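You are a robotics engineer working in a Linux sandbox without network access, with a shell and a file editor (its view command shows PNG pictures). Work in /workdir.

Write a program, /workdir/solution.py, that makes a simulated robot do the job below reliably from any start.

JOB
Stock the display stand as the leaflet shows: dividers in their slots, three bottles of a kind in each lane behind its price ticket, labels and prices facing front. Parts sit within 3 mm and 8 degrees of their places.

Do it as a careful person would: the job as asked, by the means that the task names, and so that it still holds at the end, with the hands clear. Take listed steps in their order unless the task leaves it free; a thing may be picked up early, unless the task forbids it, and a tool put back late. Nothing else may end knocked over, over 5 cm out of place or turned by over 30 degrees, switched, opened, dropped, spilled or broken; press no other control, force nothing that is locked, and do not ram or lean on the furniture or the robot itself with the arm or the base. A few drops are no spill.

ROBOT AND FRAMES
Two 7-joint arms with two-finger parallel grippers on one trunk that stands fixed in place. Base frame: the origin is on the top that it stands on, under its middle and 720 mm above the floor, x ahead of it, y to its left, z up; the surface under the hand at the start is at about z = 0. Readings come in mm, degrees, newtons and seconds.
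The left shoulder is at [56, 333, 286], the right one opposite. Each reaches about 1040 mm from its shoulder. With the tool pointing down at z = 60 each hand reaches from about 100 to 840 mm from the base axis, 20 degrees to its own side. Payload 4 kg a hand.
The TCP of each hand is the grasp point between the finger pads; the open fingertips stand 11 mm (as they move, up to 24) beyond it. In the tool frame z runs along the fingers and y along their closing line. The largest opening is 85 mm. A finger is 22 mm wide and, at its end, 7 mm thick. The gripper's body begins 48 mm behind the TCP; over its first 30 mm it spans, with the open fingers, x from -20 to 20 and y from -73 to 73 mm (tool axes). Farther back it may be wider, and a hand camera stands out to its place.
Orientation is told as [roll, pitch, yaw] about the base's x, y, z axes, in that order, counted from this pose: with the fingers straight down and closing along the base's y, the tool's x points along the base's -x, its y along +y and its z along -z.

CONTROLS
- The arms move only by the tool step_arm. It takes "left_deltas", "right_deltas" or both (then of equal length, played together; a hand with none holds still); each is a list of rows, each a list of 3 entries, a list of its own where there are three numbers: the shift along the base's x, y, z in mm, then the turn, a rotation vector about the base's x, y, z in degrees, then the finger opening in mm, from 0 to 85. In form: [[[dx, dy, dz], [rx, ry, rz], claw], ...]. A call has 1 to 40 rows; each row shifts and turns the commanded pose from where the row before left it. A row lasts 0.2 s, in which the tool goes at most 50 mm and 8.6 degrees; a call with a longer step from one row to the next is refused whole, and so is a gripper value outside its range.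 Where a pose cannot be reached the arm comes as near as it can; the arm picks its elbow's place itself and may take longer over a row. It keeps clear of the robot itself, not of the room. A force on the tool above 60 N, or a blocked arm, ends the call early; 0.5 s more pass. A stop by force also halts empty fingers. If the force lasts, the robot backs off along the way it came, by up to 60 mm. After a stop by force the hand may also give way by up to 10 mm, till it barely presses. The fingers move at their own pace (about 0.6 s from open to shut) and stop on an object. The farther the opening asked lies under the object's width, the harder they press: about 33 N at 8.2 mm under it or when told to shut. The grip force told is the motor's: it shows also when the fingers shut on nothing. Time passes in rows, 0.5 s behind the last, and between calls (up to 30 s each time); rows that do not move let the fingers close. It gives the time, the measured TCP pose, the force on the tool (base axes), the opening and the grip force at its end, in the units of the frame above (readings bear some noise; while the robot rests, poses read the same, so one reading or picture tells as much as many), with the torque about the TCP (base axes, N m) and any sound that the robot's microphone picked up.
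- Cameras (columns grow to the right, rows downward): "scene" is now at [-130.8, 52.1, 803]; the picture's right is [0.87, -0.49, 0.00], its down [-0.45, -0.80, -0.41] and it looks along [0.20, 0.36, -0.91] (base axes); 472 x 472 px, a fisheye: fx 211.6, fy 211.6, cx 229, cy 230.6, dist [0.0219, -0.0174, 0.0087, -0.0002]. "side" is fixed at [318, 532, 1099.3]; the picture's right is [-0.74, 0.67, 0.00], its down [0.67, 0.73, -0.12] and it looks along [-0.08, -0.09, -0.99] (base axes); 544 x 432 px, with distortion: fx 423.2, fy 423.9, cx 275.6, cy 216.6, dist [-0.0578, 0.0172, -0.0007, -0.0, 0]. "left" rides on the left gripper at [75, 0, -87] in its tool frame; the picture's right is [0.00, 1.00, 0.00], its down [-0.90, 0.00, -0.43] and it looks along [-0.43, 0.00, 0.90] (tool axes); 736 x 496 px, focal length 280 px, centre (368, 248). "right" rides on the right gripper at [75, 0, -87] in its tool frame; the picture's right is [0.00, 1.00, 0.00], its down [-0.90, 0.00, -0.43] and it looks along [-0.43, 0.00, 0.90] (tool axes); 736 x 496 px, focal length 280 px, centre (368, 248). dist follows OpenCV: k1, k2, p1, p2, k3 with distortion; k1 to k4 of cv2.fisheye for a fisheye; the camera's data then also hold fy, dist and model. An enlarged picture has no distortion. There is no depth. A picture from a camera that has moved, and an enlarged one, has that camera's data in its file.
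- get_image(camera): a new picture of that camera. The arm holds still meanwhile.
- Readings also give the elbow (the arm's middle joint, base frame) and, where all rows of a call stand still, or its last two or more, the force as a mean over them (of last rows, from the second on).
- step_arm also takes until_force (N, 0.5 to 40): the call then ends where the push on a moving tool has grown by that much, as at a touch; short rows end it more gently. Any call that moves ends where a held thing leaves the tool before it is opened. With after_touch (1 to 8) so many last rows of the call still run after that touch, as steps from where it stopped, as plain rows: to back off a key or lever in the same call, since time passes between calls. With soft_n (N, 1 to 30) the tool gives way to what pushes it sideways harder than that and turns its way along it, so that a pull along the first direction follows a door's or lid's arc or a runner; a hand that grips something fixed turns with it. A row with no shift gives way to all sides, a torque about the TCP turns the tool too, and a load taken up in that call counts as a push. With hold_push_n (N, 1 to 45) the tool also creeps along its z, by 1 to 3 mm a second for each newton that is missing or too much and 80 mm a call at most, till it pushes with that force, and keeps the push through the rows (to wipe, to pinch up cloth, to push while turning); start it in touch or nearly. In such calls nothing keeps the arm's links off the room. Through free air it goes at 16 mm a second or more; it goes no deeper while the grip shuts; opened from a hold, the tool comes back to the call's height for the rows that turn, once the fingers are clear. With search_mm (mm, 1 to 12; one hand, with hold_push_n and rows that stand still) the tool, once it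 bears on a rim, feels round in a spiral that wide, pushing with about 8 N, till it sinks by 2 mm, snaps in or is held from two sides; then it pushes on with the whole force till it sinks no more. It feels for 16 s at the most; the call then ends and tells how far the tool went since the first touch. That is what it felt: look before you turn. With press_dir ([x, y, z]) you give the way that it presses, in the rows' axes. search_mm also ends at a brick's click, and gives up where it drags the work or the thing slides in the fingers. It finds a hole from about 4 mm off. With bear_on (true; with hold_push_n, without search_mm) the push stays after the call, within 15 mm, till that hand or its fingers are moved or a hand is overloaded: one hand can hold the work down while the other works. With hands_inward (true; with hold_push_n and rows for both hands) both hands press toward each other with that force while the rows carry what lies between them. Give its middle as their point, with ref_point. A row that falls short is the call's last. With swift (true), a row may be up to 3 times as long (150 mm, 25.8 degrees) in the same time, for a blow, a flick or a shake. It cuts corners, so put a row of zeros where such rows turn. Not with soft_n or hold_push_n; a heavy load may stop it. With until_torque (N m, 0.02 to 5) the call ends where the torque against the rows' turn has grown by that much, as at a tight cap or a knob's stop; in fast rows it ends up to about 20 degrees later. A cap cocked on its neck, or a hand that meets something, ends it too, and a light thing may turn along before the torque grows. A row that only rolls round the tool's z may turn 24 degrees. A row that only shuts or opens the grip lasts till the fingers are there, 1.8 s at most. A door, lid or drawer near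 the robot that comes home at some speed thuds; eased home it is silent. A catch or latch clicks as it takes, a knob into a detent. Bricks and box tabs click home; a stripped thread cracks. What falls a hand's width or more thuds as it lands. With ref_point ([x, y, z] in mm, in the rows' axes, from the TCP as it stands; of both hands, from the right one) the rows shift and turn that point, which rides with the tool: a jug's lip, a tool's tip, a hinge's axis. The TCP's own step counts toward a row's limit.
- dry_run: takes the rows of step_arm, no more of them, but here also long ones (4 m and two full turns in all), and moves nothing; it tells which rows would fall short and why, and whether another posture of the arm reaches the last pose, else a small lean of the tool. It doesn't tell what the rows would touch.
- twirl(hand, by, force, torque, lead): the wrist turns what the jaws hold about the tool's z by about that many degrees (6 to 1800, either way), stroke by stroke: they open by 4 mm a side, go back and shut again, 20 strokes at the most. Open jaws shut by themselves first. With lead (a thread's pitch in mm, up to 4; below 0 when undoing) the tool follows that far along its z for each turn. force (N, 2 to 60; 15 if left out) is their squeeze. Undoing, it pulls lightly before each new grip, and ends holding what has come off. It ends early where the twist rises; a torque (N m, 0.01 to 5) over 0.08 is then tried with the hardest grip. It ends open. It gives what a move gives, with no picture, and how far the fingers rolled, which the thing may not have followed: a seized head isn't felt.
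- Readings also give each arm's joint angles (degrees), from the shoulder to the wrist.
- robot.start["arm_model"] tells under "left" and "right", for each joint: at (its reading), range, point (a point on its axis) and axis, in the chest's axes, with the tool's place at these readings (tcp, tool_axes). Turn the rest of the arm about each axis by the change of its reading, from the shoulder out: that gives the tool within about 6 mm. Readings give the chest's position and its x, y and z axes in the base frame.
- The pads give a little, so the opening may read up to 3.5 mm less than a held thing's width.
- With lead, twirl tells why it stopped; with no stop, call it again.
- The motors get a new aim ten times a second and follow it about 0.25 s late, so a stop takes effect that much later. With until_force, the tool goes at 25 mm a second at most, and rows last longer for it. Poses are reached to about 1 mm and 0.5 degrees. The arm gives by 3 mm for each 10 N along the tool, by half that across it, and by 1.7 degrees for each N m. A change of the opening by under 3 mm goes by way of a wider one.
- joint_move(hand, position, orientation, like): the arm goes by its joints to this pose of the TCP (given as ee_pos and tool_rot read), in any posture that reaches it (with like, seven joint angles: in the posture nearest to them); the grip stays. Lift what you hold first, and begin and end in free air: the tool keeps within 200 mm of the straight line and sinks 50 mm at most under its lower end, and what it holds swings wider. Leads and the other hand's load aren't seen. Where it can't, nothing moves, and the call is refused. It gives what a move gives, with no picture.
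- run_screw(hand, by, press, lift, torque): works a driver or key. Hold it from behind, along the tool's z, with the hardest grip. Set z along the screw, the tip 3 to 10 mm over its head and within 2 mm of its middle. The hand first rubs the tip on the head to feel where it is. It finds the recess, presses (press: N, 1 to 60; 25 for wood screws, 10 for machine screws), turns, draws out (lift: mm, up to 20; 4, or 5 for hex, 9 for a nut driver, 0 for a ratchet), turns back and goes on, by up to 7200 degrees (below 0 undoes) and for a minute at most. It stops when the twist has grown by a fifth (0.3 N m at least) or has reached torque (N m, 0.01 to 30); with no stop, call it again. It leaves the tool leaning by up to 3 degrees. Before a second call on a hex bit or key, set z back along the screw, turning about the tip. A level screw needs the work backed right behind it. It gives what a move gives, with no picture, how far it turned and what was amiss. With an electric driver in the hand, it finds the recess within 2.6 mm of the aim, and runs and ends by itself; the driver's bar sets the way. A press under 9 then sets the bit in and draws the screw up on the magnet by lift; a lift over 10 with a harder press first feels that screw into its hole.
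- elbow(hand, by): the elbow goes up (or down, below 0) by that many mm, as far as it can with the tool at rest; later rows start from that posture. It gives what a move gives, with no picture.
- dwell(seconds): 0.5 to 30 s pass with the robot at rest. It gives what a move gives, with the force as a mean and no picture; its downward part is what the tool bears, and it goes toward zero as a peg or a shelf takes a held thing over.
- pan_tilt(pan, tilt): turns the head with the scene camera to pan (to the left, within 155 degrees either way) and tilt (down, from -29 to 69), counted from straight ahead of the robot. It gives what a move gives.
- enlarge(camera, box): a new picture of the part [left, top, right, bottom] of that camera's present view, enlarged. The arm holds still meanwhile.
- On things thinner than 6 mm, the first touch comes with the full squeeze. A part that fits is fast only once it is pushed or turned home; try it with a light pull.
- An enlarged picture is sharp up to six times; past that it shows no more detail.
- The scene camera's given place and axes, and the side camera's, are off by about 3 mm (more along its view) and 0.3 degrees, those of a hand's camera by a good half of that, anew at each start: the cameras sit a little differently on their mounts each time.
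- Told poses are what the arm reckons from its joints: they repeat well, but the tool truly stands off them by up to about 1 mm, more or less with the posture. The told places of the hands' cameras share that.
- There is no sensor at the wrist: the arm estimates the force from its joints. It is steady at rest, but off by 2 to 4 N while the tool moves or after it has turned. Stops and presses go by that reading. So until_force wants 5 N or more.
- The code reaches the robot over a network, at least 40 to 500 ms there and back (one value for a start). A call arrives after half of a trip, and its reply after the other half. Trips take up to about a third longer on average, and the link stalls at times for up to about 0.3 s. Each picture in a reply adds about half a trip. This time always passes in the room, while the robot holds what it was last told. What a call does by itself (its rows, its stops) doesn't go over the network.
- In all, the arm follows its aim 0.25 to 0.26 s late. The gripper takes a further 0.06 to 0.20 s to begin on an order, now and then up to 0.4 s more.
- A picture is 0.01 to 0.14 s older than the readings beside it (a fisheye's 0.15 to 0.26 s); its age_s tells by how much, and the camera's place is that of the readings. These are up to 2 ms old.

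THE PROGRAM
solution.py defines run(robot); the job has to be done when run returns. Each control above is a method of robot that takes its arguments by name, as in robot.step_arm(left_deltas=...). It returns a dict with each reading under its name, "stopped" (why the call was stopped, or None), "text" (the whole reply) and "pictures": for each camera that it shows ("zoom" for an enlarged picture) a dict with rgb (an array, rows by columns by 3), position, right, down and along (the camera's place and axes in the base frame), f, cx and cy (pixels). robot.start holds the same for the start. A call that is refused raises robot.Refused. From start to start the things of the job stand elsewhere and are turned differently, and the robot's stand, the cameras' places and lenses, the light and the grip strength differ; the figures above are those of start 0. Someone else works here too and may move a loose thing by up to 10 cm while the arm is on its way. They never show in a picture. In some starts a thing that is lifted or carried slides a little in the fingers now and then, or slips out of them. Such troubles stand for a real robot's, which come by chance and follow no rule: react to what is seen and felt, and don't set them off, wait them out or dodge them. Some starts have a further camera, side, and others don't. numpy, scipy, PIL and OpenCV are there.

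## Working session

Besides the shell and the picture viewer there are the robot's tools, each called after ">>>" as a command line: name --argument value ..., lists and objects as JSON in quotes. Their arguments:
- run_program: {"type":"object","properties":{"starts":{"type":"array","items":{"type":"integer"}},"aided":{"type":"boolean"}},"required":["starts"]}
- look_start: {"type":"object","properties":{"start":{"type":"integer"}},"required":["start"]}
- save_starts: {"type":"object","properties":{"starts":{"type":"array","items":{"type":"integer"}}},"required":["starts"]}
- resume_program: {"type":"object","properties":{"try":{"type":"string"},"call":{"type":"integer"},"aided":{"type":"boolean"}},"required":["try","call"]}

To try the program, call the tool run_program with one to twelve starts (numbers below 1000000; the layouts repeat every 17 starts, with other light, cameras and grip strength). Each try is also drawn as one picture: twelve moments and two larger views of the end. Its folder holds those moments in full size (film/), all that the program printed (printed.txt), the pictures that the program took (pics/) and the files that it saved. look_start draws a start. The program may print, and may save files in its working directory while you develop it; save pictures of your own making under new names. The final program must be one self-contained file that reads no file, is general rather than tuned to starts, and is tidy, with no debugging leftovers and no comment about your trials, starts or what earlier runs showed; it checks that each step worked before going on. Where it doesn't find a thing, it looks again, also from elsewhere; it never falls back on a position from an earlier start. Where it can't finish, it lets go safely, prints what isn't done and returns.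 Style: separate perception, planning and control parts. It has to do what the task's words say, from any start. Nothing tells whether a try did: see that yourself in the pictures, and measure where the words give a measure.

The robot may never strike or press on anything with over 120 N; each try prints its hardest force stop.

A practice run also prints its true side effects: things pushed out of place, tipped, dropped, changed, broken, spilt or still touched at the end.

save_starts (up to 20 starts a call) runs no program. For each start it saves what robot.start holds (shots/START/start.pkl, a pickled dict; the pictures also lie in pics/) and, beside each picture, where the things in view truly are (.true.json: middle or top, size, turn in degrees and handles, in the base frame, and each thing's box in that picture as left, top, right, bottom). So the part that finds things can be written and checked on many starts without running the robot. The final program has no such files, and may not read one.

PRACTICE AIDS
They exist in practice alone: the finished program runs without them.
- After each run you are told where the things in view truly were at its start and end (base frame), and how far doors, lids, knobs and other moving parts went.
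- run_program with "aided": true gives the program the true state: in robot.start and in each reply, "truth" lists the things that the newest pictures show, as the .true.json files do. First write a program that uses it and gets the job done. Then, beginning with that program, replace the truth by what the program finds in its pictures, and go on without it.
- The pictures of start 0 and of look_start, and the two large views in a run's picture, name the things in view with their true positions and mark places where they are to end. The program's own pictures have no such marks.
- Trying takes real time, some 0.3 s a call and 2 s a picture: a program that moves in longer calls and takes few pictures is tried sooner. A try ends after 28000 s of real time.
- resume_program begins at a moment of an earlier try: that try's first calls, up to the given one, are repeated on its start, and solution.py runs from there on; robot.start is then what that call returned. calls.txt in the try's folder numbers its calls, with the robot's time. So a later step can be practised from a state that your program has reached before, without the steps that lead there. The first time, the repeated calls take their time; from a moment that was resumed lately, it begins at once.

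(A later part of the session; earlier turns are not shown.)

```bash
cd /workdir && ls -la . src runs && cat runs/006_start9/printed.txt | cut -c1-260 | head -200
```

```text
.:
total 45188
drwxr-xr-x  9 agent agent     4096 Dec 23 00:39 .
drwxr-xr-x 22 root  root      4096 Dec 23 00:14 ..
drwxr-xr-x  2 agent agent     4096 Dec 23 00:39 __pycache__
-rw-r--r--  1 agent agent 46123838 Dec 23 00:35 bottles.pkl
-rwxr-xr-x  1 agent agent      106 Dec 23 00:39 build.sh
-rw-r--r--  1 agent agent     1276 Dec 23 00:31 dev_a.py
-rw-r--r--  1 agent agent     2352 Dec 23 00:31 dev_arm0.py
-rw-r--r--  1 agent agent     8062 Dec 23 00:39 dev_job0.py
-rw-r--r--  1 agent agent     1166 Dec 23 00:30 devlib.py
-rw-r--r--  1 agent agent     1596 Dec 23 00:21 lib0.py
-rw-r--r--  1 agent agent      422 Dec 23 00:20 mont.py
drwxr-xr-x  2 agent agent     4096 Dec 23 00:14 pics
drwxr-xr-x  8 agent agent     4096 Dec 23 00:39 runs
drwxr-xr-x 19 agent agent     4096 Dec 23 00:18 shots
-rw-r--r--  1 agent agent    48303 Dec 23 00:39 solution.py
drwxr-xr-x  2 agent agent     4096 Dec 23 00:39 src
drwxr-xr-x  3 agent agent     4096 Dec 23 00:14 start0
-rw-r--r--  1 agent agent      738 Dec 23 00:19 summ.py
-rw-r--r--  1 agent agent     1369 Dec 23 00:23 t1.py
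-rw-r--r--  1 agent agent     1022 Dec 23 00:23 t2.py
-rw-r--r--  1 agent agent     3114 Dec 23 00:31 t3.py
-rw-r--r--  1 agent agent      831 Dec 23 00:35 t4.py
-rw-r--r--  1 agent agent      424 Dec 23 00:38 t5.py
drwxr-xr-x  2 agent agent     4096 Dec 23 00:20 v

runs:
total 32
drwxr-xr-x 8 agent agent 4096 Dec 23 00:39 .
drwxr-xr-x 9 agent agent 4096 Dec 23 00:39 ..
drwxr-xr-x 4 agent agent 4096 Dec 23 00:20 002_start0
drwxr-xr-x 4 agent agent 4096 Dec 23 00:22 003_start0
drwxr-xr-x 4 agent agent 4096 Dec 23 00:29 004_start9
drwxr-xr-x 4 agent agent 4096 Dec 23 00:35 005_start10
drwxr-xr-x 4 agent agent 4096 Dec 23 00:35 005_start3
drwxr-xr-x 4 agent agent 4096 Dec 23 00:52 006_start9

src:
total 72
drwxr-xr-x 2 agent agent  4096 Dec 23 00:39 .
drwxr-xr-x 9 agent agent  4096 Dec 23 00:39 ..
-rw-r--r-- 1 agent agent   465 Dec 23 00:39 00_head.py
-rw-r--r-- 1 agent agent  1789 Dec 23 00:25 10_geometry.py
-rw-r--r-- 1 agent agent  6173 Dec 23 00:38 12_solids.py
-rw-r--r-- 1 agent agent   956 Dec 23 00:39 14_gripper.py
-rw-r--r-- 1 agent agent  4400 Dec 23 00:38 16_parts.py
-rw-r--r-- 1 agent agent 10020 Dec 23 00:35 20_view.py
-rw-r--r-- 1 agent agent  2790 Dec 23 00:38 22_label.py
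-rw-r--r-- 1 agent agent  3716 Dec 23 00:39 30_kinematics.py
-rw-r--r-- 1 agent agent  5640 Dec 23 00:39 32_planning.py
-rw-r--r-- 1 agent agent  4292 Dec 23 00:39 40_control.py
mount [-1.15  1.01  4.9 ] [ 0.22  0.17 -0.01] 0.5323051268481862
mount [ 0.55  0.76 -4.6 ] [-0.03 -0.01  0.  ] 0.39106749686131437
== 40 82.1 divider right [ 399. -209.    8.] cost 18 lean 0.0
every row is in reach right hand would fall short: row 2, 3 (row 2: joint 4 at its end (1 is at the shoulder); short by 95.0 mm and 0.0 degrees; no clear posture reaches the last pose from here)
   fit [-0.27 -0.85 -0.1   0.   -0.01  0.18] 0.94 
   width 4.1 [-1.   0.8 -1. ]
      truth lift [398.0, -210.0, 54.0] -118.0 0 err [0.07 0.07 0.52] in hand [-12.03   0.1   20.8 ]
   held [-1.44 -0.86 -0.09 -0.41 -0.41  0.12] [0.25 0.12 1.21 0.38 1.01 0.06] 0.91 4.1
      truth  [307.0, 115.0, 114.0] 90.0 0 err [ 1.24 -1.25  0.86] in hand [-13.74  -0.44  20.78]
   stand [ 1.18  0.22  0.36  0.   -0.01  0.2 ] [0.1  0.04 0.15 0.05 0.06 0.03] 0.93 1240
   held [-0.28  0.04  0.25  0.02  0.03  0.24] [0.24 0.11 1.14 0.38 0.98 0.04] 1.0 4.1
      truth  [305.0, 115.0, 58.0] 90.0 0 err [ 0.5  -1.12 -0.61] in hand [-13.54   0.25  20.  ]
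   stand [-0.29 -0.05  0.31 -0.   -0.01  0.03] [0.1  0.04 0.13 0.05 0.05 0.03] 0.9 898
   settle 4 [ 0.21  0.06 21.19] [-0.19  0.12 -0.08]
   insert None [-0.04  0.08  0.03] [ 0.  -1.9 -3.5] [-1.3 -0.8  1.5]
   RESULT [-0.5  0.   0. ] 180.0
      truth  [309.0, 115.0, 36.0] 90.0 0 err [ 0.25 -0.87  0.64] in hand [-14.34   0.75  65.12]
== 65 116.2 divider right [ 382. -241.    8.] cost 18 lean 10.0
   fit [ 0.05 -0.75 -0.07  0.   -0.01  0.17] 0.96 
   width 4.1 [ 0.1  0.1 -0.6]
      truth lift [382.0, -242.0, 56.0] -118.0 0 err [-0.36  0.25 -0.5 ] in hand [-9.91  0.06 23.4 ]
   held [-1.17  0.51 -0.93  0.21  0.02  0.69] [0.17 0.07 0.82 0.08 0.53 0.05] 0.72 4.1
      truth  [305.0, 46.0, 116.0] -90.0 0 err [-1.6  -0.15  1.17] in hand [-10.81   0.55  23.  ]
   stand [-0.46  0.47 -0.13 -0.    0.03 -0.05] [0.1  0.06 0.16 0.05 0.06 0.02] 0.9 805
   held [ 0.31  0.29  0.27 -0.21  0.17 -0.47] [0.11 0.05 0.56 0.08 0.31 0.04] 0.98 4.1
      truth  [308.0, 47.0, 59.0] -89.0 0 err [-0.81 -1.67 -1.2 ] in hand [-10.14  -0.48  22.32]
   stand [ 0.2  -0.09 -0.08  0.    0.03 -0.03] [0.14 0.06 0.17 0.05 0.06 0.02] 0.94 489
   settle 5 [-0.45  0.01 20.74] [ 0.21  0.21 -0.02]
   insert None [-0.4   0.02  0.69] [-5.4  0.4 -1.7] [-3.1  0.5  2.4]
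   RESULT [0.5 0.  0. ] 0.0
      truth  [310.0, 47.0, 36.0] -90.0 0 err [-0.04 -0.66  0.49] in hand [-4.48 -0.4  68.28]
== 87 147.5 divider left [ 349. -305.    8.] cost 12 lean 10.0
   fit [-1.98  0.32 -0.02 -0.   -0.    0.09] 0.94 
   width 4.1 [0.1 1.  0.5]
      truth lift [349.0, -305.0, 56.0] -118.0 0 err [-1.12  1.41 -0.72] in hand [ 0.18  0.73 21.46]
   held [ 1.6   0.04  0.21  0.03  0.   -0.  ] [0.18 0.09 1.03 0.37 0.77 0.07] 0.98 4.1
      truth  [304.0, -22.0, 115.0] 90.0 0 err [-1.96  1.08  0.35] in hand [-0.35 -1.01 22.29]
   stand [-1.61 -1.09 -0.2  -0.01  0.   -0.05] [0.14 0.06 0.25 0.07 0.07 0.03] 0.95 767
   held [0.17 0.58 0.6  0.2  0.09 0.15] [0.19 0.1  1.06 0.37 0.78 0.07] 0.96 4.1
      truth  [306.0, -21.0, 58.0] 90.0 0 err [-0.8   1.67 -1.47] in hand [-0.13 -0.52 21.7 ]
   stand [-0.34  0.09 -0.   -0.04  0.    0.03] [0.11 0.05 0.16 0.06 0.07 0.03] 0.97 754
   settle 5 [ 0.42  0.34 20.67] [-0.5   0.15 -0.3 ]
   insert None [-0.03 -0.14  0.15] [ 2.5  3.2 -2.3] [-0.4 -0.8  1.6]
   RESULT [0.5 0.  0. ] 180.0
      truth  [310.0, -21.0, 36.0] 90.0 0 err [-0.85  1.28  0.23] in hand [-8.32 -1.9  67.65]
== 116 197.3 divider left [ 365. -273.    8.] cost 10 lean 10.0
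   fit [-0.68  0.91 -0.06  0.05 -0.01  0.13] 0.95 
   width 4.1 [ 0.6 -0.1  0.5]
      truth lift [365.0, -273.0, 55.0] -118.0 0 err [ 0.1   0.55 -0.22] in hand [-1.36  0.53 21.69]
   ! 126 stopped in row 17 (left hand): the held thing left the tool; the commanded pose is now the measured one ['stopped in row 17 (left hand): the held thing left the tool; the commanded pose is now the measured one']
SETBACK the left arm stopped: stopped in row 17 (left hand): the held thing left the tool; the commanded pose is now the measured one [ 330.4 -139.5  136.4] 0.0
[('lane divider', [309.0, 115.0, 36.0], 90.0, 0), ('lane divider', [310.0, 47.0, 36.0], -90.0, 0), ('lane divider', [375.0, -173.0, 20.0], -170.0, 72), ('lane divider', [310.0, -21.0, 36.0], 90.0, 0)]
== 129 219.9 iron ticket left [ 205. -345.    8.] cost 44 lean 0.0
   fit [ 0.07 -0.48  0.01  0.01 -0.   -0.32] 0.92 
   width 1.9 [-0.5  0.4  0.1]
      truth lift [204.0, -346.0, 54.0] -86.0 0 err [0.14 0.45 0.78] in hand [ 0.44  0.18 28.  ]
   held [-1.41  0.15  3.64  0.08  0.05  0.08] [0.71 0.07 1.09 0.06 1.44 0.16] 0.92 1.9
      truth  [206.0, 83.0, 101.0] -90.0 0 err [-1.    3.38 -6.59] in hand [ 0.6  -0.75 27.9 ]
   stand [ 0.58  0.03 -0.17  0.   -0.01  0.06] [0.15 0.06 0.14 0.06 0.06 0.05] 0.9 631
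   held [-1.64  0.23  1.72  0.01  0.61 -0.02] [0.75 0.07 1.12 0.06 1.38 0.15] 0.96 1.9
      truth  [206.0, 79.0, 52.0] -90.0 0 err [-0.75  4.55 -6.92] in hand [ 0.25 -0.09 27.4 ]
   stand [-0.41 -0.01 -0.13 -0.01 -0.01  0.07] [0.19 0.06 0.18 0.06 0.07 0.08] 0.95 392
   settle 5 [-0.35  0.93 13.07] [ 0.3  -0.15 -0.12]
   ! 153 stopped in row 7 (left hand): the force on the tool changed by as much as was asked; the commanded pose now lies on the row's line, as far along as the tool got ["stopped in row 7 (left hand): the force on the tool changed by as much as was asked; the
   insert stopped in row 7 (left hand): the force on the tool changed by as much as was asked; the commanded pose now lies on the row's line, as far along as the tool got [-0.57  0.31  3.65] [-0.5  1.2 -0.1] [0.7 0.4 1.7]
   RESULT [-1.   -0.05  0.  ] 0.0
      truth  [210.0, 82.0, 35.0] -90.0 0 err [-0.65 -0.32  0.11] in hand [-2.64 -0.89 81.43]
== 156 252.0 lutein ticket left [ 190. -170.    8.] cost 17 lean 10.0
   fit [-0.5  -0.42  0.    0.   -0.    0.34] 0.94 
   width 1.9 [ 0.5 -0.2 -1.3]
      truth lift [190.0, -170.0, 55.0] -85.0 0 err [-0.02  0.7  -0.25] in hand [ 2.73  0.04 28.46]
   held [-1.38  0.45  1.81  0.04  0.46  0.13] [0.63 0.09 1.05 0.09 1.56 0.19] 0.95 1.9
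      truth  [206.0, 14.0, 103.0] -90.0 0 err [-1.88  3.7  -3.75] in hand [ 2.57 -0.95 28.08]
   stand [ 0.15 -0.24 -0.16 -0.02  0.01 -0.01] [0.12 0.08 0.12 0.06 0.06 0.05] 0.94 697
   held [-1.34 -0.22  2.75  0.01 -0.77  0.04] [0.67 0.05 1.09 0.05 1.48 0.1 ] 0.96 1.9
      truth  [207.0, 11.0, 50.0] -89.0 0 err [-0.57  6.02 -7.31] in hand [ 2.27 -0.54 27.85]
   stand [-0.16  0.43  0.06 -0.01 -0.01  0.03] [0.13 0.09 0.14 0.06 0.06 0.06] 0.84 431
   settle 5 [ 0.21  0.59 12.51] [-0.13 -0.1  -0.05]
   ! 178 stopped in row 6 (left hand): the force on the tool changed by as much as was asked; the commanded pose now lies on the row's line, as far along as the tool got ["stopped in row 6 (left hand): the force on the tool changed by as much as was asked; the
   insert stopped in row 6 (left hand): the force on the tool changed by as much as was asked; the commanded pose now lies on the row's line, as far along as the tool got [-1.08  0.02  4.22] [ 0.9 -0.6 -0.6] [-0.4  0.4  1.3]
   RESULT [4.   0.95 0.  ] 0.0
      truth  [211.0, 9.0, 40.0] -90.0 9 err [-1.14  4.66 -5.01] in hand [11.26 -1.11 76.7 ]
== 181 279.6 fish oil ticket left [ 197. -258.    8.] cost 11 lean 0.0
   fit [-1.39  0.48  0.01 -0.02 -0.    0.35] 0.97 
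   width 1.9 [-0.4  1.1  0.2]
      truth lift [198.0, -257.0, 55.0] -84.0 0 err [-0.7   0.64 -0.32] in hand [ 0.7  -0.63 26.9 ]
   held [-3.11  0.56  1.8   0.14 -2.17  0.06] [0.83 0.07 1.18 0.05 1.7  0.16] 0.95 1.9
      truth  [207.0, -56.0, 102.0] -90.0 1 err [-1.53  8.95 -3.09] in hand [ 1.71 -0.45 27.61]
   stand [ 0.23  0.21 -0.15 -0.   -0.   -0.11] [0.08 0.12 0.13 0.07 0.05 0.05] 0.91 694
   held [ 1.19  0.15  2.06 -0.07  2.77  0.01] [0.74 0.07 1.08 0.06 1.41 0.16] 0.98 1.9
      truth  [207.0, -59.0, 49.0] -90.0 3 err [-1.04  0.2  -5.7 ] in hand [ 0.74 -0.15 27.65]
   stand [-0.29 -0.01  0.15  0.01 -0.    0.02] [0.09 0.1  0.15 0.06 0.06 0.04] 0.89 352
   settle 1 [-0.23  0.16 11.97] [-0.04  0.07  0.25]
   ! 196 stopped in row 7 (left hand): the force on the tool changed by as much as was asked; the commanded pose now lies on the row's line, as far along as the tool got ["stopped in row 7 (left hand): the force on the tool changed by as much as was asked; the
   insert stopped in row 7 (left hand): the force on the tool changed by as much as was asked; the commanded pose now lies on the row's line, as far along as the tool got [-0.63  0.07  4.47] [0.9 0.1 0.6] [-1.   0.7  1.3]
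   RESULT [0.   0.95 0.  ] 0.0
      truth  [211.0, -55.0, 35.0] -90.0 0 err [-0.72  0.88 -0.07] in hand [-0.16  0.16 80.71]
== 199 300.6 iron bottle left [359. 190.   0.] cost 3 lean 0.0
   fit [-1.18 -0.37  0.19 -0.03 -0.02  0.  ] 0.96 (np.float64(-0.42253445278790364), np.float64(0.7037073572654116))
   width 46.3 [ 0.7 -0.3  0.8]
      truth lift [358.0, 191.0, 82.0] -35.0 0 err [-0.47 -0.49 -0.04] in hand [-0.63 -0.27 59.2 ]
   held [ 0.81  0.3  -0.1   0.1  -0.23  0.  ] [0.13 0.08 0.18 0.1  0.1  0.3 ] 0.94 46.3
      truth  [360.0, 81.0, 130.0] -90.0 1 err [-1.96  0.66  0.45] in hand [-0.48 -0.7  59.5 ]
   label 21.0 0.0
   stand [ 0.29 -1.04  0.22  0.   -0.    0.02] [0.15 0.08 0.16 0.07 0.06 0.05] 0.92 444
   held [-0.17 -0.15 -0.91  0.25 -0.09 -0.  ] [0.13 0.08 0.17 0.11 0.1  0.3 ] 0.93 46.3
      truth  [360.0, 82.0, 92.0] -89.0 0 err [-1.11  0.25  1.88] in hand [-0.89 -1.02 59.2 ]
   label -0.2 0.16
   stand [ 0.34  0.31  0.13  0.01 -0.01 -0.01] [0.16 0.1  0.15 0.07 0.06 0.05] 0.92 376
   settle 5 [-0.6  -1.35 20.9 ] [0.4  0.14 0.2 ]
   insert None [0.38 0.78 0.8 ] [ 0.6  0.  -1.4] [0.3 1.5 4.6]
   RESULT [0.  0.8 0. ] 0.0
      truth  [364.0, 81.0, 71.0] -90.0 0 err [-1.74  0.75 -0.33] in hand [ -1.27  -1.25 101.89]
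== 219 328.0 lutein bottle right [109. 145.   0.] cost 0 lean 0.0
   fit [ 1.08 -0.78 -0.07 -0.01  0.03  0.  ] 0.85 (np.float64(-2.409864087810213), np.float64(0.4328615016525923))
   width 40.8 [ 0.3 -0.8  1.5]
      truth lift [109.0, 144.0, 76.0] -77.0 1 err [ 0.03 -1.06 -0.16] in hand [ 1.04  0.21 53.8 ]
   held [-0.9   0.27 -0.72 -0.15  0.18  0.  ] [0.16 0.1  0.24 0.13 0.13 0.3 ] 0.92 40.8
      truth  [358.0, 14.0, 172.0] -90.0 0 err [ 0.27 -1.15  0.78] in hand [-0.39  0.49 53.3 ]
   label -3.6 0.28
   stand [ 1.33  1.12  0.35 -0.02 -0.   -0.04] [0.1  0.08 0.19 0.07 0.06 0.05] 0.99 653
   held [-0.02  0.03  0.07  0.03  0.27 -0.  ] [0.16 0.1  0.23 0.13 0.17 0.3 ] 0.86 40.8
      truth  [359.0, 13.0, 87.0] -90.0 1 err [-0.29 -0.23 -0.28] in hand [-0.2   0.69 53.1 ]
   label 12.8 0.0
   stand [ 0.38 -0.07 -0.13 -0.   -0.03 -0.03] [0.08 0.08 0.14 0.07 0.06 0.05] 0.94 468
   settle 1 [-0.07  0.24 20.84] [-0.04  0.21 -0.03]
   insert None [ 0.3  -0.43 -0.26] [0.5 0.2 0. ] [-0.8 -0.9 -0.3]
   RESULT [ 0.  -0.2  0. ] 0.0
      truth  [362.0, 13.0, 65.0] -90.0 0 err [ 0.57 -0.98 -0.14] in hand [ 0.92  0.63 97.2 ]
== 241 367.4 fish oil bottle right [273. 190.   0.] cost 0 lean 0.0
   fit [ 1.31 -0.19  0.06  0.    0.   -0.  ] 0.78 (np.float64(0.08175216851791056), np.float64(0.48266756889904106))
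   width 40.1 [ 0.1 -0.3 -0.8]
      truth lift [273.0, 189.0, 72.0] -124.0 0 err [-1.3  -0.57 -0.22] in hand [ 1.21  0.74 50.5 ]
   held [-0.13  0.47  0.57 -0.19  1.35  0.  ] [0.15 0.09 0.23 0.14 0.14 0.3 ] 0.9 40.1
      truth  [364.0, -55.0, 191.0] -90.0 1 err [ 0.47  0.58 -0.83] in hand [ 0.97  0.72 51.  ]
   label 21.0 0.0
   stand [-0.94  0.36 -0.04 -0.    0.01  0.03] [0.24 0.08 0.21 0.07 0.07 0.07] 0.97 557
   held [-0.96  0.11  0.74 -0.01  0.56  0.  ] [0.16 0.09 0.26 0.13 0.15 0.3 ] 0.83 39.6
      truth  [363.0, -55.0, 83.0] -85.0 1 err [ 0.05 -0.89 -0.93] in hand [ 0.49  0.78 51.8 ]
   label -21.0 0.0
   stand [ 0.19 -0.29  0.2  -0.02  0.   -0.01] [0.13 0.07 0.13 0.07 0.06 0.05] 0.99 455
   settle 5 [ 1.09 -0.59 21.53] [-0.39 -0.29  0.35]
   ! 263 stopped in row 12 (right hand): the force on the tool changed by as much as was asked; the commanded pose now lies on the row's line, as far along as the tool got ["stopped in row 12 (right hand): the force on the tool changed by as much as was asked;
   insert stopped in row 12 (right hand): the force on the tool changed by as much as was asked; the commanded pose now lies on the row's line, as far along as the tool got [-0.37 -0.44  2.31] [ 0.4 -1.4 -1.5] [-1.4  0.5  0.3]
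   RESULT [-1.   1.9 -1. ] 6.0
      truth  [368.0, -54.0, 63.0] -84.0 5 err [-1.27 -1.22 -1.51] in hand [ 3.38  2.85 97.82]
== 266 399.8 iron bottle right [174. 277.   0.] cost 0 lean 0.0
   fit [ 0.68  0.86  0.12 -0.02  0.01 -0.  ] 0.89 (np.float64(-1.362383046326702), np.float64(0.5526809949787486))
   width 46.1 [-0.5  0.8 -0.7]
      truth lift [175.0, 276.0, 82.0] -157.0 0 err [-0.02 -0.66  0.06] in hand [-0.37 -0.54 59.3 ]
   held [ 0.16  0.8  -0.58 -0.44 -0.06 -0.  ] [0.14 0.08 0.2  0.1  0.1  0.3 ] 0.95 46.1
      truth  [305.0, 81.0, 202.0] -91.0 0 err [ 0.74 -1.8   1.04] in hand [ 0.47  0.38 59.1 ]
   label 4.2 0.52
   stand [ 0.95  0.03 -0.33  0.01  0.01  0.01] [0.17 0.09 0.27 0.07 0.07 0.05] 0.99 562
   held [-0.63  0.19 -0.38  0.15 -0.03  0.  ] [0.15 0.09 0.21 0.13 0.12 0.3 ] 0.84 46.1
      truth  [306.0, 81.0, 92.0] -90.0 0 err [-0.4  -1.55  1.09] in hand [-0.07  0.17 59.  ]
   label -1.4 0.0
   stand [-0.33 -0.26  0.07  0.01 -0.01 -0.01] [0.11 0.08 0.23 0.06 0.06 0.04] 0.95 480
   settle 5 [-0.4   0.59 20.5 ] [ 0.28  0.09 -0.26]
   insert None [ 0.06 -0.31  0.8 ] [-0.6  0.2 -0.8] [ 1.2 -0.2  1.7]
   RESULT [0.  0.5 0. ] 0.0
      truth  [310.0, 81.0, 71.0] -90.0 0 err [-0.47 -0.99 -0.18] in hand [  0.68   0.85 102.8 ]
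== 291 434.6 lutein bottle right [271. 285.   0.] cost 9 lean 0.0
   fit [ 0.28 -0.98 -0.13 -0.    0.01  0.  ] 0.83 (np.float64(-0.31674707572952376), np.float64(0.6034083017033257))
   width 40.8 [ 1.4 -0.2 -1.2]
      truth lift [272.0, 284.0, 75.0] -8.0 0 err [-0.47 -0.5  -0.86] in hand [ 0.55  0.39 53.1 ]
   held [ 0.77  0.38  0.93 -0.1   0.38  0.  ] [0.17 0.1  0.25 0.13 0.13 0.3 ] 0.92 40.8
      truth  [307.0, 12.0, 195.0] -90.0 0 err [ 0.89 -0.79 -1.42] in hand [ 1.2   0.11 54.4 ]
   label 1.5 0.0
   stand [-0.63  0.55 -0.09  0.02  0.   -0.04] [0.15 0.08 0.26 0.06 0.07 0.04] 0.97 637
   held [-0.16  0.36 -1.16  0.13 -0.07  0.  ] [0.16 0.1  0.24 0.13 0.18 0.3 ] 0.78 40.8
      truth  [307.0, 14.0, 87.0] -90.0 0 err [-0.07 -1.49  1.03] in hand [ 0.69 -0.51 53.6 ]
   label 21.0 0.0
   stand [ 0.35 -0.34  0.09  0.02 -0.    0.04] [0.15 0.08 0.24 0.06 0.07 0.03] 0.95 457
   settle 5 [ 0.02 -1.16 20.34] [0.23 0.17 0.04]
   insert None [-0.32  1.26  0.15] [ 0.6  0.2 -0.4] [-0.3  0.2  0.5]
   RESULT [-6.   1.5  0. ] 1.0
      truth  [311.0, 19.0, 65.0] -89.0 0 err [-1.14 -6.71 -0.18] in hand [ 0.95 -6.5  98.1 ]
== 311 462.8 fish oil bottle right [359. 277.   0.] cost 15 lean 15.0
   fit [ 0.42  0.81  0.12 -0.02  0.   -0.  ] 0.75 (np.float64(1.743061950521709), np.float64(0.33271392843102354))
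   width 39.6 [-0.6 -0.2 -0.6]
      truth lift [359.0, 277.0, 72.0] -170.0 1 err [-0.6  -1.08  0.38] in hand [-8.75  0.19 52.7 ]
   held [-0.24 -0.2  -0.92  0.12 -0.23  0.02] [0.17 0.09 0.25 0.17 0.13 0.29] 0.89 39.6
      truth  [306.0, -56.0, 192.0] -90.0 0 err [ 0.46 -0.67  2.26] in hand [-10.51  -0.19  52.47]
   label 12.1 0.0
   stand [ 0.03  0.58 -0.23 -0.   -0.    0.01] [0.23 0.1  0.25 0.07 0.07 0.08] 0.79 507
   held [ 0.46  0.02 -0.56 -0.11 -0.1  -0.02] [0.18 0.09 0.26 0.18 0.13 0.29] 0.87 39.6
      truth  [307.0, -55.0, 82.0] -90.0 0 err [-0.48 -0.22  2.1 ] in hand [-10.31   0.35  51.84]
   label 2.9 0.16
   stand [-0.08  0.02  0.15 -0.01 -0.   -0.02] [0.13 0.08 0.17 0.07 0.07 0.05] 0.81 374
   settle 5 [ 0.75  0.46 21.55] [-0.55 -0.22  0.07]
   ! 328 stopped in row 12 (right hand): the force on the tool changed by as much as was asked; the commanded pose now lies on the row's line, as far along as the tool got ["stopped in row 12 (right hand): the force on the tool changed by as much as was asked;
   insert stopped in row 12 (right hand): the force on the tool changed by as much as was asked; the commanded pose now lies on the row's line, as far along as the tool got [-0.59  0.38  1.78] [ 0.1 -1.3 -1.7] [ 1.  -0.3  0.9]
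   RESULT [0.  1.5 0. ] -1.0
      truth  [311.0, -55.0, 61.0] -91.0 0 err [-0.36 -0.64  0.24] in hand [-22.49   0.31  95.77]
== 331 492.4 iron bottle left [271. 362.   0.] cost 30 lean 15.0
   fit [-0.32  1.44  0.18 -0.01  0.04  0.  ] 0.9 (np.float64(0.07581162896503008), np.float64(0.8096876620409946))
   width 46.1 [ 1.1 -0.2  1. ]
      truth lift [269.0, 362.0, 82.0] 93.0 0 err [ 0.32 -0.19  0.35] in hand [12.22 -0.33 60.59]
   held [ 0.07  0.65 -0.82 -0.02 -0.11 -0.01] [0.13 0.1  0.18 0.12 0.11 0.29] 0.95 46.1
```

```bash
cd /workdir && cat src/00_head.py src/10_geometry.py src/12_solids.py src/14_gripper.py src/16_parts.py
```

```text
"""Stocks the supplement display stand: dividers, price tickets, then the bottles row by row.

Lengths are in mm and angles in degrees. Poses are 4 x 4 matrices in the robot's base frame.
The file has five parts: geometry, perception, planning, control and the job itself.
"""
import functools
import itertools
from dataclasses import dataclass, field

import cv2
import numpy as np
from scipy import ndimage, optimize
from scipy.spatial.transform import Rotation

# ======================================================================================
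# Geometry: poses and the shapes of the things
# ======================================================================================

X, Y, Z = np.eye(3)
TOOL_DOWN = np.diag([-1.0, 1.0, -1.0, 1.0])


def shift(x=0.0, y=0.0, z=0.0):
    pose = np.eye(4)
    pose[:3, 3] = x, y, z
    return pose


def turn(rotation_vector):
    pose = np.eye(4)
    pose[:3, :3] = cv2.Rodrigues(np.radians(np.asarray(rotation_vector, float)))[0]
    return pose


def upright(x, y, z, yaw):
    return shift(x, y, z) @ turn(Z * yaw)


def inverse(pose):
    return np.linalg.inv(pose)


def moved(pose, points):
    return np.asarray(points, float) @ pose[:3, :3].T + pose[:3, 3]


def turn_between(first, second):
    """Rotation vector, in base axes, that takes the first pose's axes to the second's."""
    return Rotation.from_matrix(second[:3, :3] @ first[:3, :3].T).as_rotvec(degrees=True)


def gap(first, second):
    return float(np.linalg.norm(first[:3, 3] - second[:3, 3]))


def unit(vectors):
    return vectors / (np.linalg.norm(vectors, axis=-1, keepdims=True) + 1e-12)


def dot(first, second):
    return (first * second).sum(-1)


def heading(vector):
    return np.degrees(np.arctan2(vector[..., 1], vector[..., 0]))


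def angle_between(first, second):
    return np.degrees(np.arccos(np.clip(dot(unit(first), unit(second)), -1, 1)))


def angle_about(axis, first, second):
    """Signed angle from the first vector to the second, seen along a unit axis."""
    along = dot(first, second) - dot(first, axis) * dot(second, axis)
    return np.degrees(np.arctan2(dot(np.cross(first, second), axis), along))


def wrapped(angle, period=360):
    return (angle + period / 2) % period - period / 2


class Prism:
    """A convex solid: an anticlockwise outline in the xy plane of a pose, drawn out along its z."""

    def __init__(self, outline, low, high, pose=np.eye(4)):
        self.outline, self.low, self.high, self.pose = np.array(outline, float), low, high, pose
        sides = np.roll(self.outline, -1, axis=0) - self.outline
        normals = unit(np.column_stack([sides[:, 1], -sides[:, 0], np.zeros(len(sides))]))
        self.normals = np.vstack([normals, Z, -Z]) @ pose[:3, :3].T
        self.offsets = np.r_[dot(normals[:, :2], self.outline), high, -low] + self.normals @ pose[:3, 3]
        self.ends = [moved(pose, np.column_stack([self.outline, np.full(len(sides), z)])) for z in (low, high)]
        self.corners = np.vstack(self.ends)
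        self.middle = self.corners.mean(0)
        self.radius = np.linalg.norm(self.corners - self.middle, axis=1).max()

    def at(self, pose):
        return Prism(self.outline, self.low, self.high, pose @ self.pose)

    def distance(self, points):
        """A lower bound of the distance to the solid; below 0 inside it."""
        return (points @ self.normals.T - self.offsets).max(-1)

    def hides(self, eye, points, margin=0.0):
        """Whether the solid, grown by a margin, stands between the eye and each point."""
        room = self.offsets + margin - self.normals @ eye
        rate = (points - eye) @ self.normals.T + 1e-9
        enter = np.where(rate < 0, room / rate, 0).max(-1)
        leave = np.where(rate > 0, room / rate, 1).min(-1)
        return np.maximum(enter, 0) < np.minimum(leave, 1)

    def edge_points(self, spacing):
        """Points along all edges, and the edges' directions there."""
        lines = list(zip(*self.ends))
        for end in self.ends:
            lines += zip(end, np.roll(end, -1, axis=0))
        return points_along(lines, spacing)


def points_along(lines, spacing):
    points, directions = [], []
    for start, stop in np.asarray(lines, float):
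        count = int(np.linalg.norm(stop - start) / spacing + 1.37)
        points.append(start + np.outer((np.arange(count) + 0.5) / count, stop - start))
        directions.append(np.tile(unit(stop - start), (count, 1)))
    return np.vstack(points), np.vstack(directions)


def block(xs, ys, zs):
    return Prism([(xs[0], ys[0]), (xs[1], ys[0]), (xs[1], ys[1]), (xs[0], ys[1])], *zs)


def cylinder(radius, low, high):
    angles = np.linspace(0, 2 * np.pi, 20, endpoint=False)
    return Prism(radius * np.column_stack([np.cos(angles), np.sin(angles)]), low, high)


def along_x(outline_yz, xs):
    return Prism(outline_yz, *xs, turn(unit(X + Y + Z) * 120))


def along_y(outline_xz, ys):
    return Prism(outline_xz, -ys[1], -ys[0], turn(X * 90))


def bevelled(start, stop, low, high, bevel, at_start=True, at_stop=True):
    """The outline of a rectangle whose upper corners are cut off by a bevel (width, depth)."""
    width, depth = bevel
    last = [(stop, high - depth), (stop - width, high)] if at_stop else [(stop, high)]
    first = [(start + width, high), (start, high - depth)] if at_start else [(start, high)]
    return [(start, low), (stop, low)] + last + first


def hidden(solids, eye, points, margin=0.0):
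    result = np.zeros(len(points), bool)
    for solid in solids:
        result |= solid.hides(eye, points, margin)
    return result


class Shape:
    """A rigid thing made of prisms, with the edges that a camera can see of it."""

    def __init__(self, solids, spacing=3.0, lowest_edge=-np.inf):
        self.solids = solids
        self.corners = np.vstack([solid.corners for solid in solids])
        edges = []
        for solid in solids:
            points, directions = solid.edge_points(spacing)
            free = points[:, 2] > lowest_edge
            for other in solids:
                free &= (other is solid) | (other.distance(points) > 0.2)
            edges.append(np.hstack([points, directions])[free])
        self._edges = np.vstack(edges)

    def edges(self, eye):
        """Rows of point and direction for the edges in sight of an eye, all in the thing's frame."""
        return self._edges[~hidden(self.solids, eye, self._edges[:, :3], -0.03)]

    def at(self, pose):
        return [solid.at(pose) for solid in self.solids]


class BottleShape(Shape):
    """A round bottle: its edges are rings, and outlines that depend on where the eye is."""

    def __init__(self, radius, label, shoulder, cap_radius, cap):
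        self.radius, self.label, self.cap_radius, self.cap, self.height = radius, label, cap_radius, cap, cap[1]
        super().__init__([cylinder(radius, 0, shoulder), cylinder(cap_radius, shoulder, self.height)], spacing=200)
        angles = np.linspace(0, 2 * np.pi, 90, endpoint=False)
        outward = np.column_stack([np.cos(angles), np.sin(angles), 0 * angles])
        rings = [(cap_radius, self.height), (radius, label[0]), (radius, label[1])]
        self._edges = np.vstack([np.hstack([r * outward + z * Z, np.cross(Z, outward)]) for r, z in rings])

    def edges(self, eye):
        edges, lines = [super().edges(eye)], []
        for radius, heights in ((self.radius, self.label), (self.cap_radius, self.cap)):
            if np.hypot(*eye[:2]) > radius + 3:
                aside = np.degrees(np.arccos(radius / np.hypot(*eye[:2])))
                ends = [(radius, 0, z) for z in heights]
                lines += [moved(turn(Z * (heading(eye) + angle)), ends) for angle in (-aside, aside)]
        if lines:
            edges.append(np.hstack(points_along(lines, 1.5)))
        return np.vstack(edges)


class PlateShape(Shape):
    """A thin plate standing in its xz plane. Its edges are rounded, so only its outline is sharp."""

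    def __init__(self, length, thickness, height, rounding):
        self.length, self.thickness, self.height = length, thickness, height
        outline = bevelled(-thickness / 2, thickness / 2, 0, height, (rounding, rounding))
        super().__init__([along_x(outline, (-length / 2, length / 2))], spacing=0.7)

    def edges(self, eye):
        edges = super().edges(eye)
        return edges[self.solids[0].distance(edges[:, :3] + 0.2 * unit(edges[:, :3] - eye)) > 0]


CAMERA = np.array([75.0, 0.0, -87.0])
WIDE_OPEN = 85.0


def fingertip(opening):
    """How far the fingertips stand beyond the TCP: the fingers swing forward as they shut."""
    return np.sqrt(57.5**2 - (opening / 2 - 5.7) ** 2) - 33.1


def gripper_solids(opening):
    """The palm, finger links and fingers in the tool frame."""
    half, tip = opening / 2, fingertip(opening)
    knuckle = -63.5 - 24 * opening / 85
    finger = [(half, tip), (half, tip - 38), (half + 16, tip - 38), (half + 13, tip - 14), (half + 7.5, tip)]
    links = np.float32([(half + 3, tip - 38), (half + 16, tip - 38), (half + 31, tip - 48), (half + 2, tip - 48),
                        (8, -75), (62 + opening / 14, knuckle + 3), (62 + opening / 14, knuckle - 6), (30, -92)])
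    side = [along_x(finger, (-11, 11)), along_x(cv2.convexHull(links)[:, 0], (-18, 18))]
    return [block((-31, 31), (-42, 42), (-92, -64))] + side + [solid.at(turn(Z * 180)) for solid in side]


# The stand's frame: x to the right and y to the back as a customer sees it, z up from the table.
# A part's frame has its origin under its middle, and the stand's axes once it is in its place.
STAND_FLOOR = 14.0
STAND_MIDDLE = 3.5
SLOTS = (-102.0, -34.0, 34.0, 102.0)
LANES = (-68.0, 0.0, 68.0)
CHANNEL = -95.95


def stand_shape():
    def between(centres, half_gap, top):
        xs = [-116] + [x + side * half_gap for x in centres for side in (-1, 1)] + [116]
        return [bevelled(a, b, STAND_FLOOR, top, (1.5, 1.5), a > -116, b < 116) for a, b in zip(xs[::2], xs[1::2])]

    across = (-116, 116)
    solids = [block(across, (-101.5, 101.5), (0, STAND_FLOOR)), block(across, (98.7, 101.5), (STAND_FLOOR, 74)),
              along_x(bevelled(-101.5, -97.5, STAND_FLOOR, 23.2, (1.5, 1.5), at_start=False), across),
              along_x(bevelled(-94.4, -91.7, STAND_FLOOR, 23.2, (1.25, 1.5), at_stop=False), across)]
    solids += [along_y(outline, ys) for outline in between(SLOTS, 2.4, 32.2) for ys in ((-91.7, -82.8), (89.4, 98.7))]
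    solids += [along_y(outline, (-97.5, -94.4)) for outline in between(LANES, 30.75, 23.2)]
    return Shape(solids, spacing=2.0, lowest_edge=0.5)


STAND = stand_shape()


DIVIDER = PlateShape(189.0, 4.0, 44.0, 0.6)
TICKET = PlateShape(60.0, 2.2, 42.0, 0.3)


@dataclass(eq=False)
class Product:
    """A kind of bottle. The print on its label is a list of patches: from and to in degrees round
    the bottle from its front, from and to in height, and how much lighter than the label's ground."""
    name: str
    bottle: BottleShape
    pitch: float
    print: list


IRON = Product("iron", BottleShape(26.0, (3.2, 77.0), 83, 23.0, (90, 113.0)), 53.7, [
    (-27.5, 27.5, 49.5, 71.8, 1), (-16, 16, 54, 64, 0.7), (-27, 27, 37.3, 44.5, 0.55), (-45, 45, 26, 33.3, 0.5),
    (-27.5, 27.5, 18, 22, 0.25), (-32, 32, 6.8, 11.7, 0.45), (-63.5, -56, 0, 80, 0.4), (56, 63.5, 0, 80, 0.4),
    (-176, -69, 18, 46.5, 0.08), (84, 176, 7, 46.5, 0.08), (-177, -117.5, 6.5, 16.5, 1), (-174, -121, 9.5, 13.7, 0.7),
    (133.5, 178.5, 6.5, 27.5, 1), (137, 175, 11, 25.8, 0.65)])
LUTEIN = Product("lutein", BottleShape(25.5, (5.6, 68.1), 74, 20.6, (84, 101.0)), 52.7, [
    (-29, 30, 53.3, 63, -0.75), (-42, 42, 43.3, 49.5, -0.35), (-39, 40, 36.4, 38.7, -0.8), (-32, 33, 33.2, 35.2, -0.8),
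    (-25, 26, 30, 31.7, -0.8), (-18, 19, 26.8, 28.3, -0.8), (-11, 12, 23.7, 25, -0.8), (-24, 24, 16, 19.8, -0.2),
    (-27, 28, 8.8, 13, -0.45), (-176, -138, 30.5, 58.5, -0.13), (-133, -74, 31, 58.5, -0.15), (85, 127, 21, 58.5, -0.13),
    (134, 176, 42, 58.5, -0.13), (-177, -118, 20.5, 28.5, 0.2), (-174, -120, 22.7, 26.6, -0.35),
    (133.5, 178.5, 20.5, 40.3, 0.25), (137, 175, 25, 38.7, -0.45)])
FISH_OIL = Product("fish oil", BottleShape(27.3, (9.1, 58.7), 66, 19.7, (80, 94.0)), 56.6, [
    (-39, 39, 47, 53, 0.45), (-40, 40, 35.5, 42, 0.5), (-25, 28, 20.3, 24, 0.25),
    *[(middle - 8.5, middle + 8.5, 26.7, 31.3, 0.7) for middle in (-41, -20.5, 0, 20.5, 41)],
    (-176, -72, 22, 53.5, -0.06), (85, 176, 16, 53.5, -0.06), (-25, 26, 12, 16, -0.1),
    (-176.5, -118, 14, 20.5, 1), (-174, -120, 15.3, 19.3, 0.65), (133.5, 178.5, 14, 34.7, 1), (137, 175, 18.6, 33, 0.45)])
PRODUCTS = (IRON, LUTEIN, FISH_OIL)


@dataclass(eq=False)
class Part:
    """A divider, ticket or bottle, or the place of one."""
    shape: Shape
    product: Product
    pose: np.ndarray

    @property
    def is_bottle(self):
        return isinstance(self.shape, BottleShape)

    @property
    def name(self):
        return f"{self.product.name} {'bottle' if self.is_bottle else 'ticket'}" if self.product else "divider"

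    @property
    def middle(self):
        return moved(self.pose, Z * self.shape.height / 2)

    @property
    def solids(self):
        return self.shape.at(self.pose)

    def at(self, pose):
        return Part(self.shape, self.product, pose)


def leaflet_places(products):
    """The parts' places in the stand's frame, in the leaflet's order, for the lanes' products."""
    lanes = list(zip(LANES, products))
    return ([Part(DIVIDER, None, upright(x, STAND_MIDDLE, STAND_FLOOR, 90)) for x in SLOTS]
            + [Part(TICKET, product, shift(x, CHANNEL, STAND_FLOOR)) for x, product in lanes]
            + [Part(product.bottle, product, shift(x, STAND_MIDDLE + row * product.pitch, STAND_FLOOR))
               for row in (1, 0, -1) for x, product in lanes])
```

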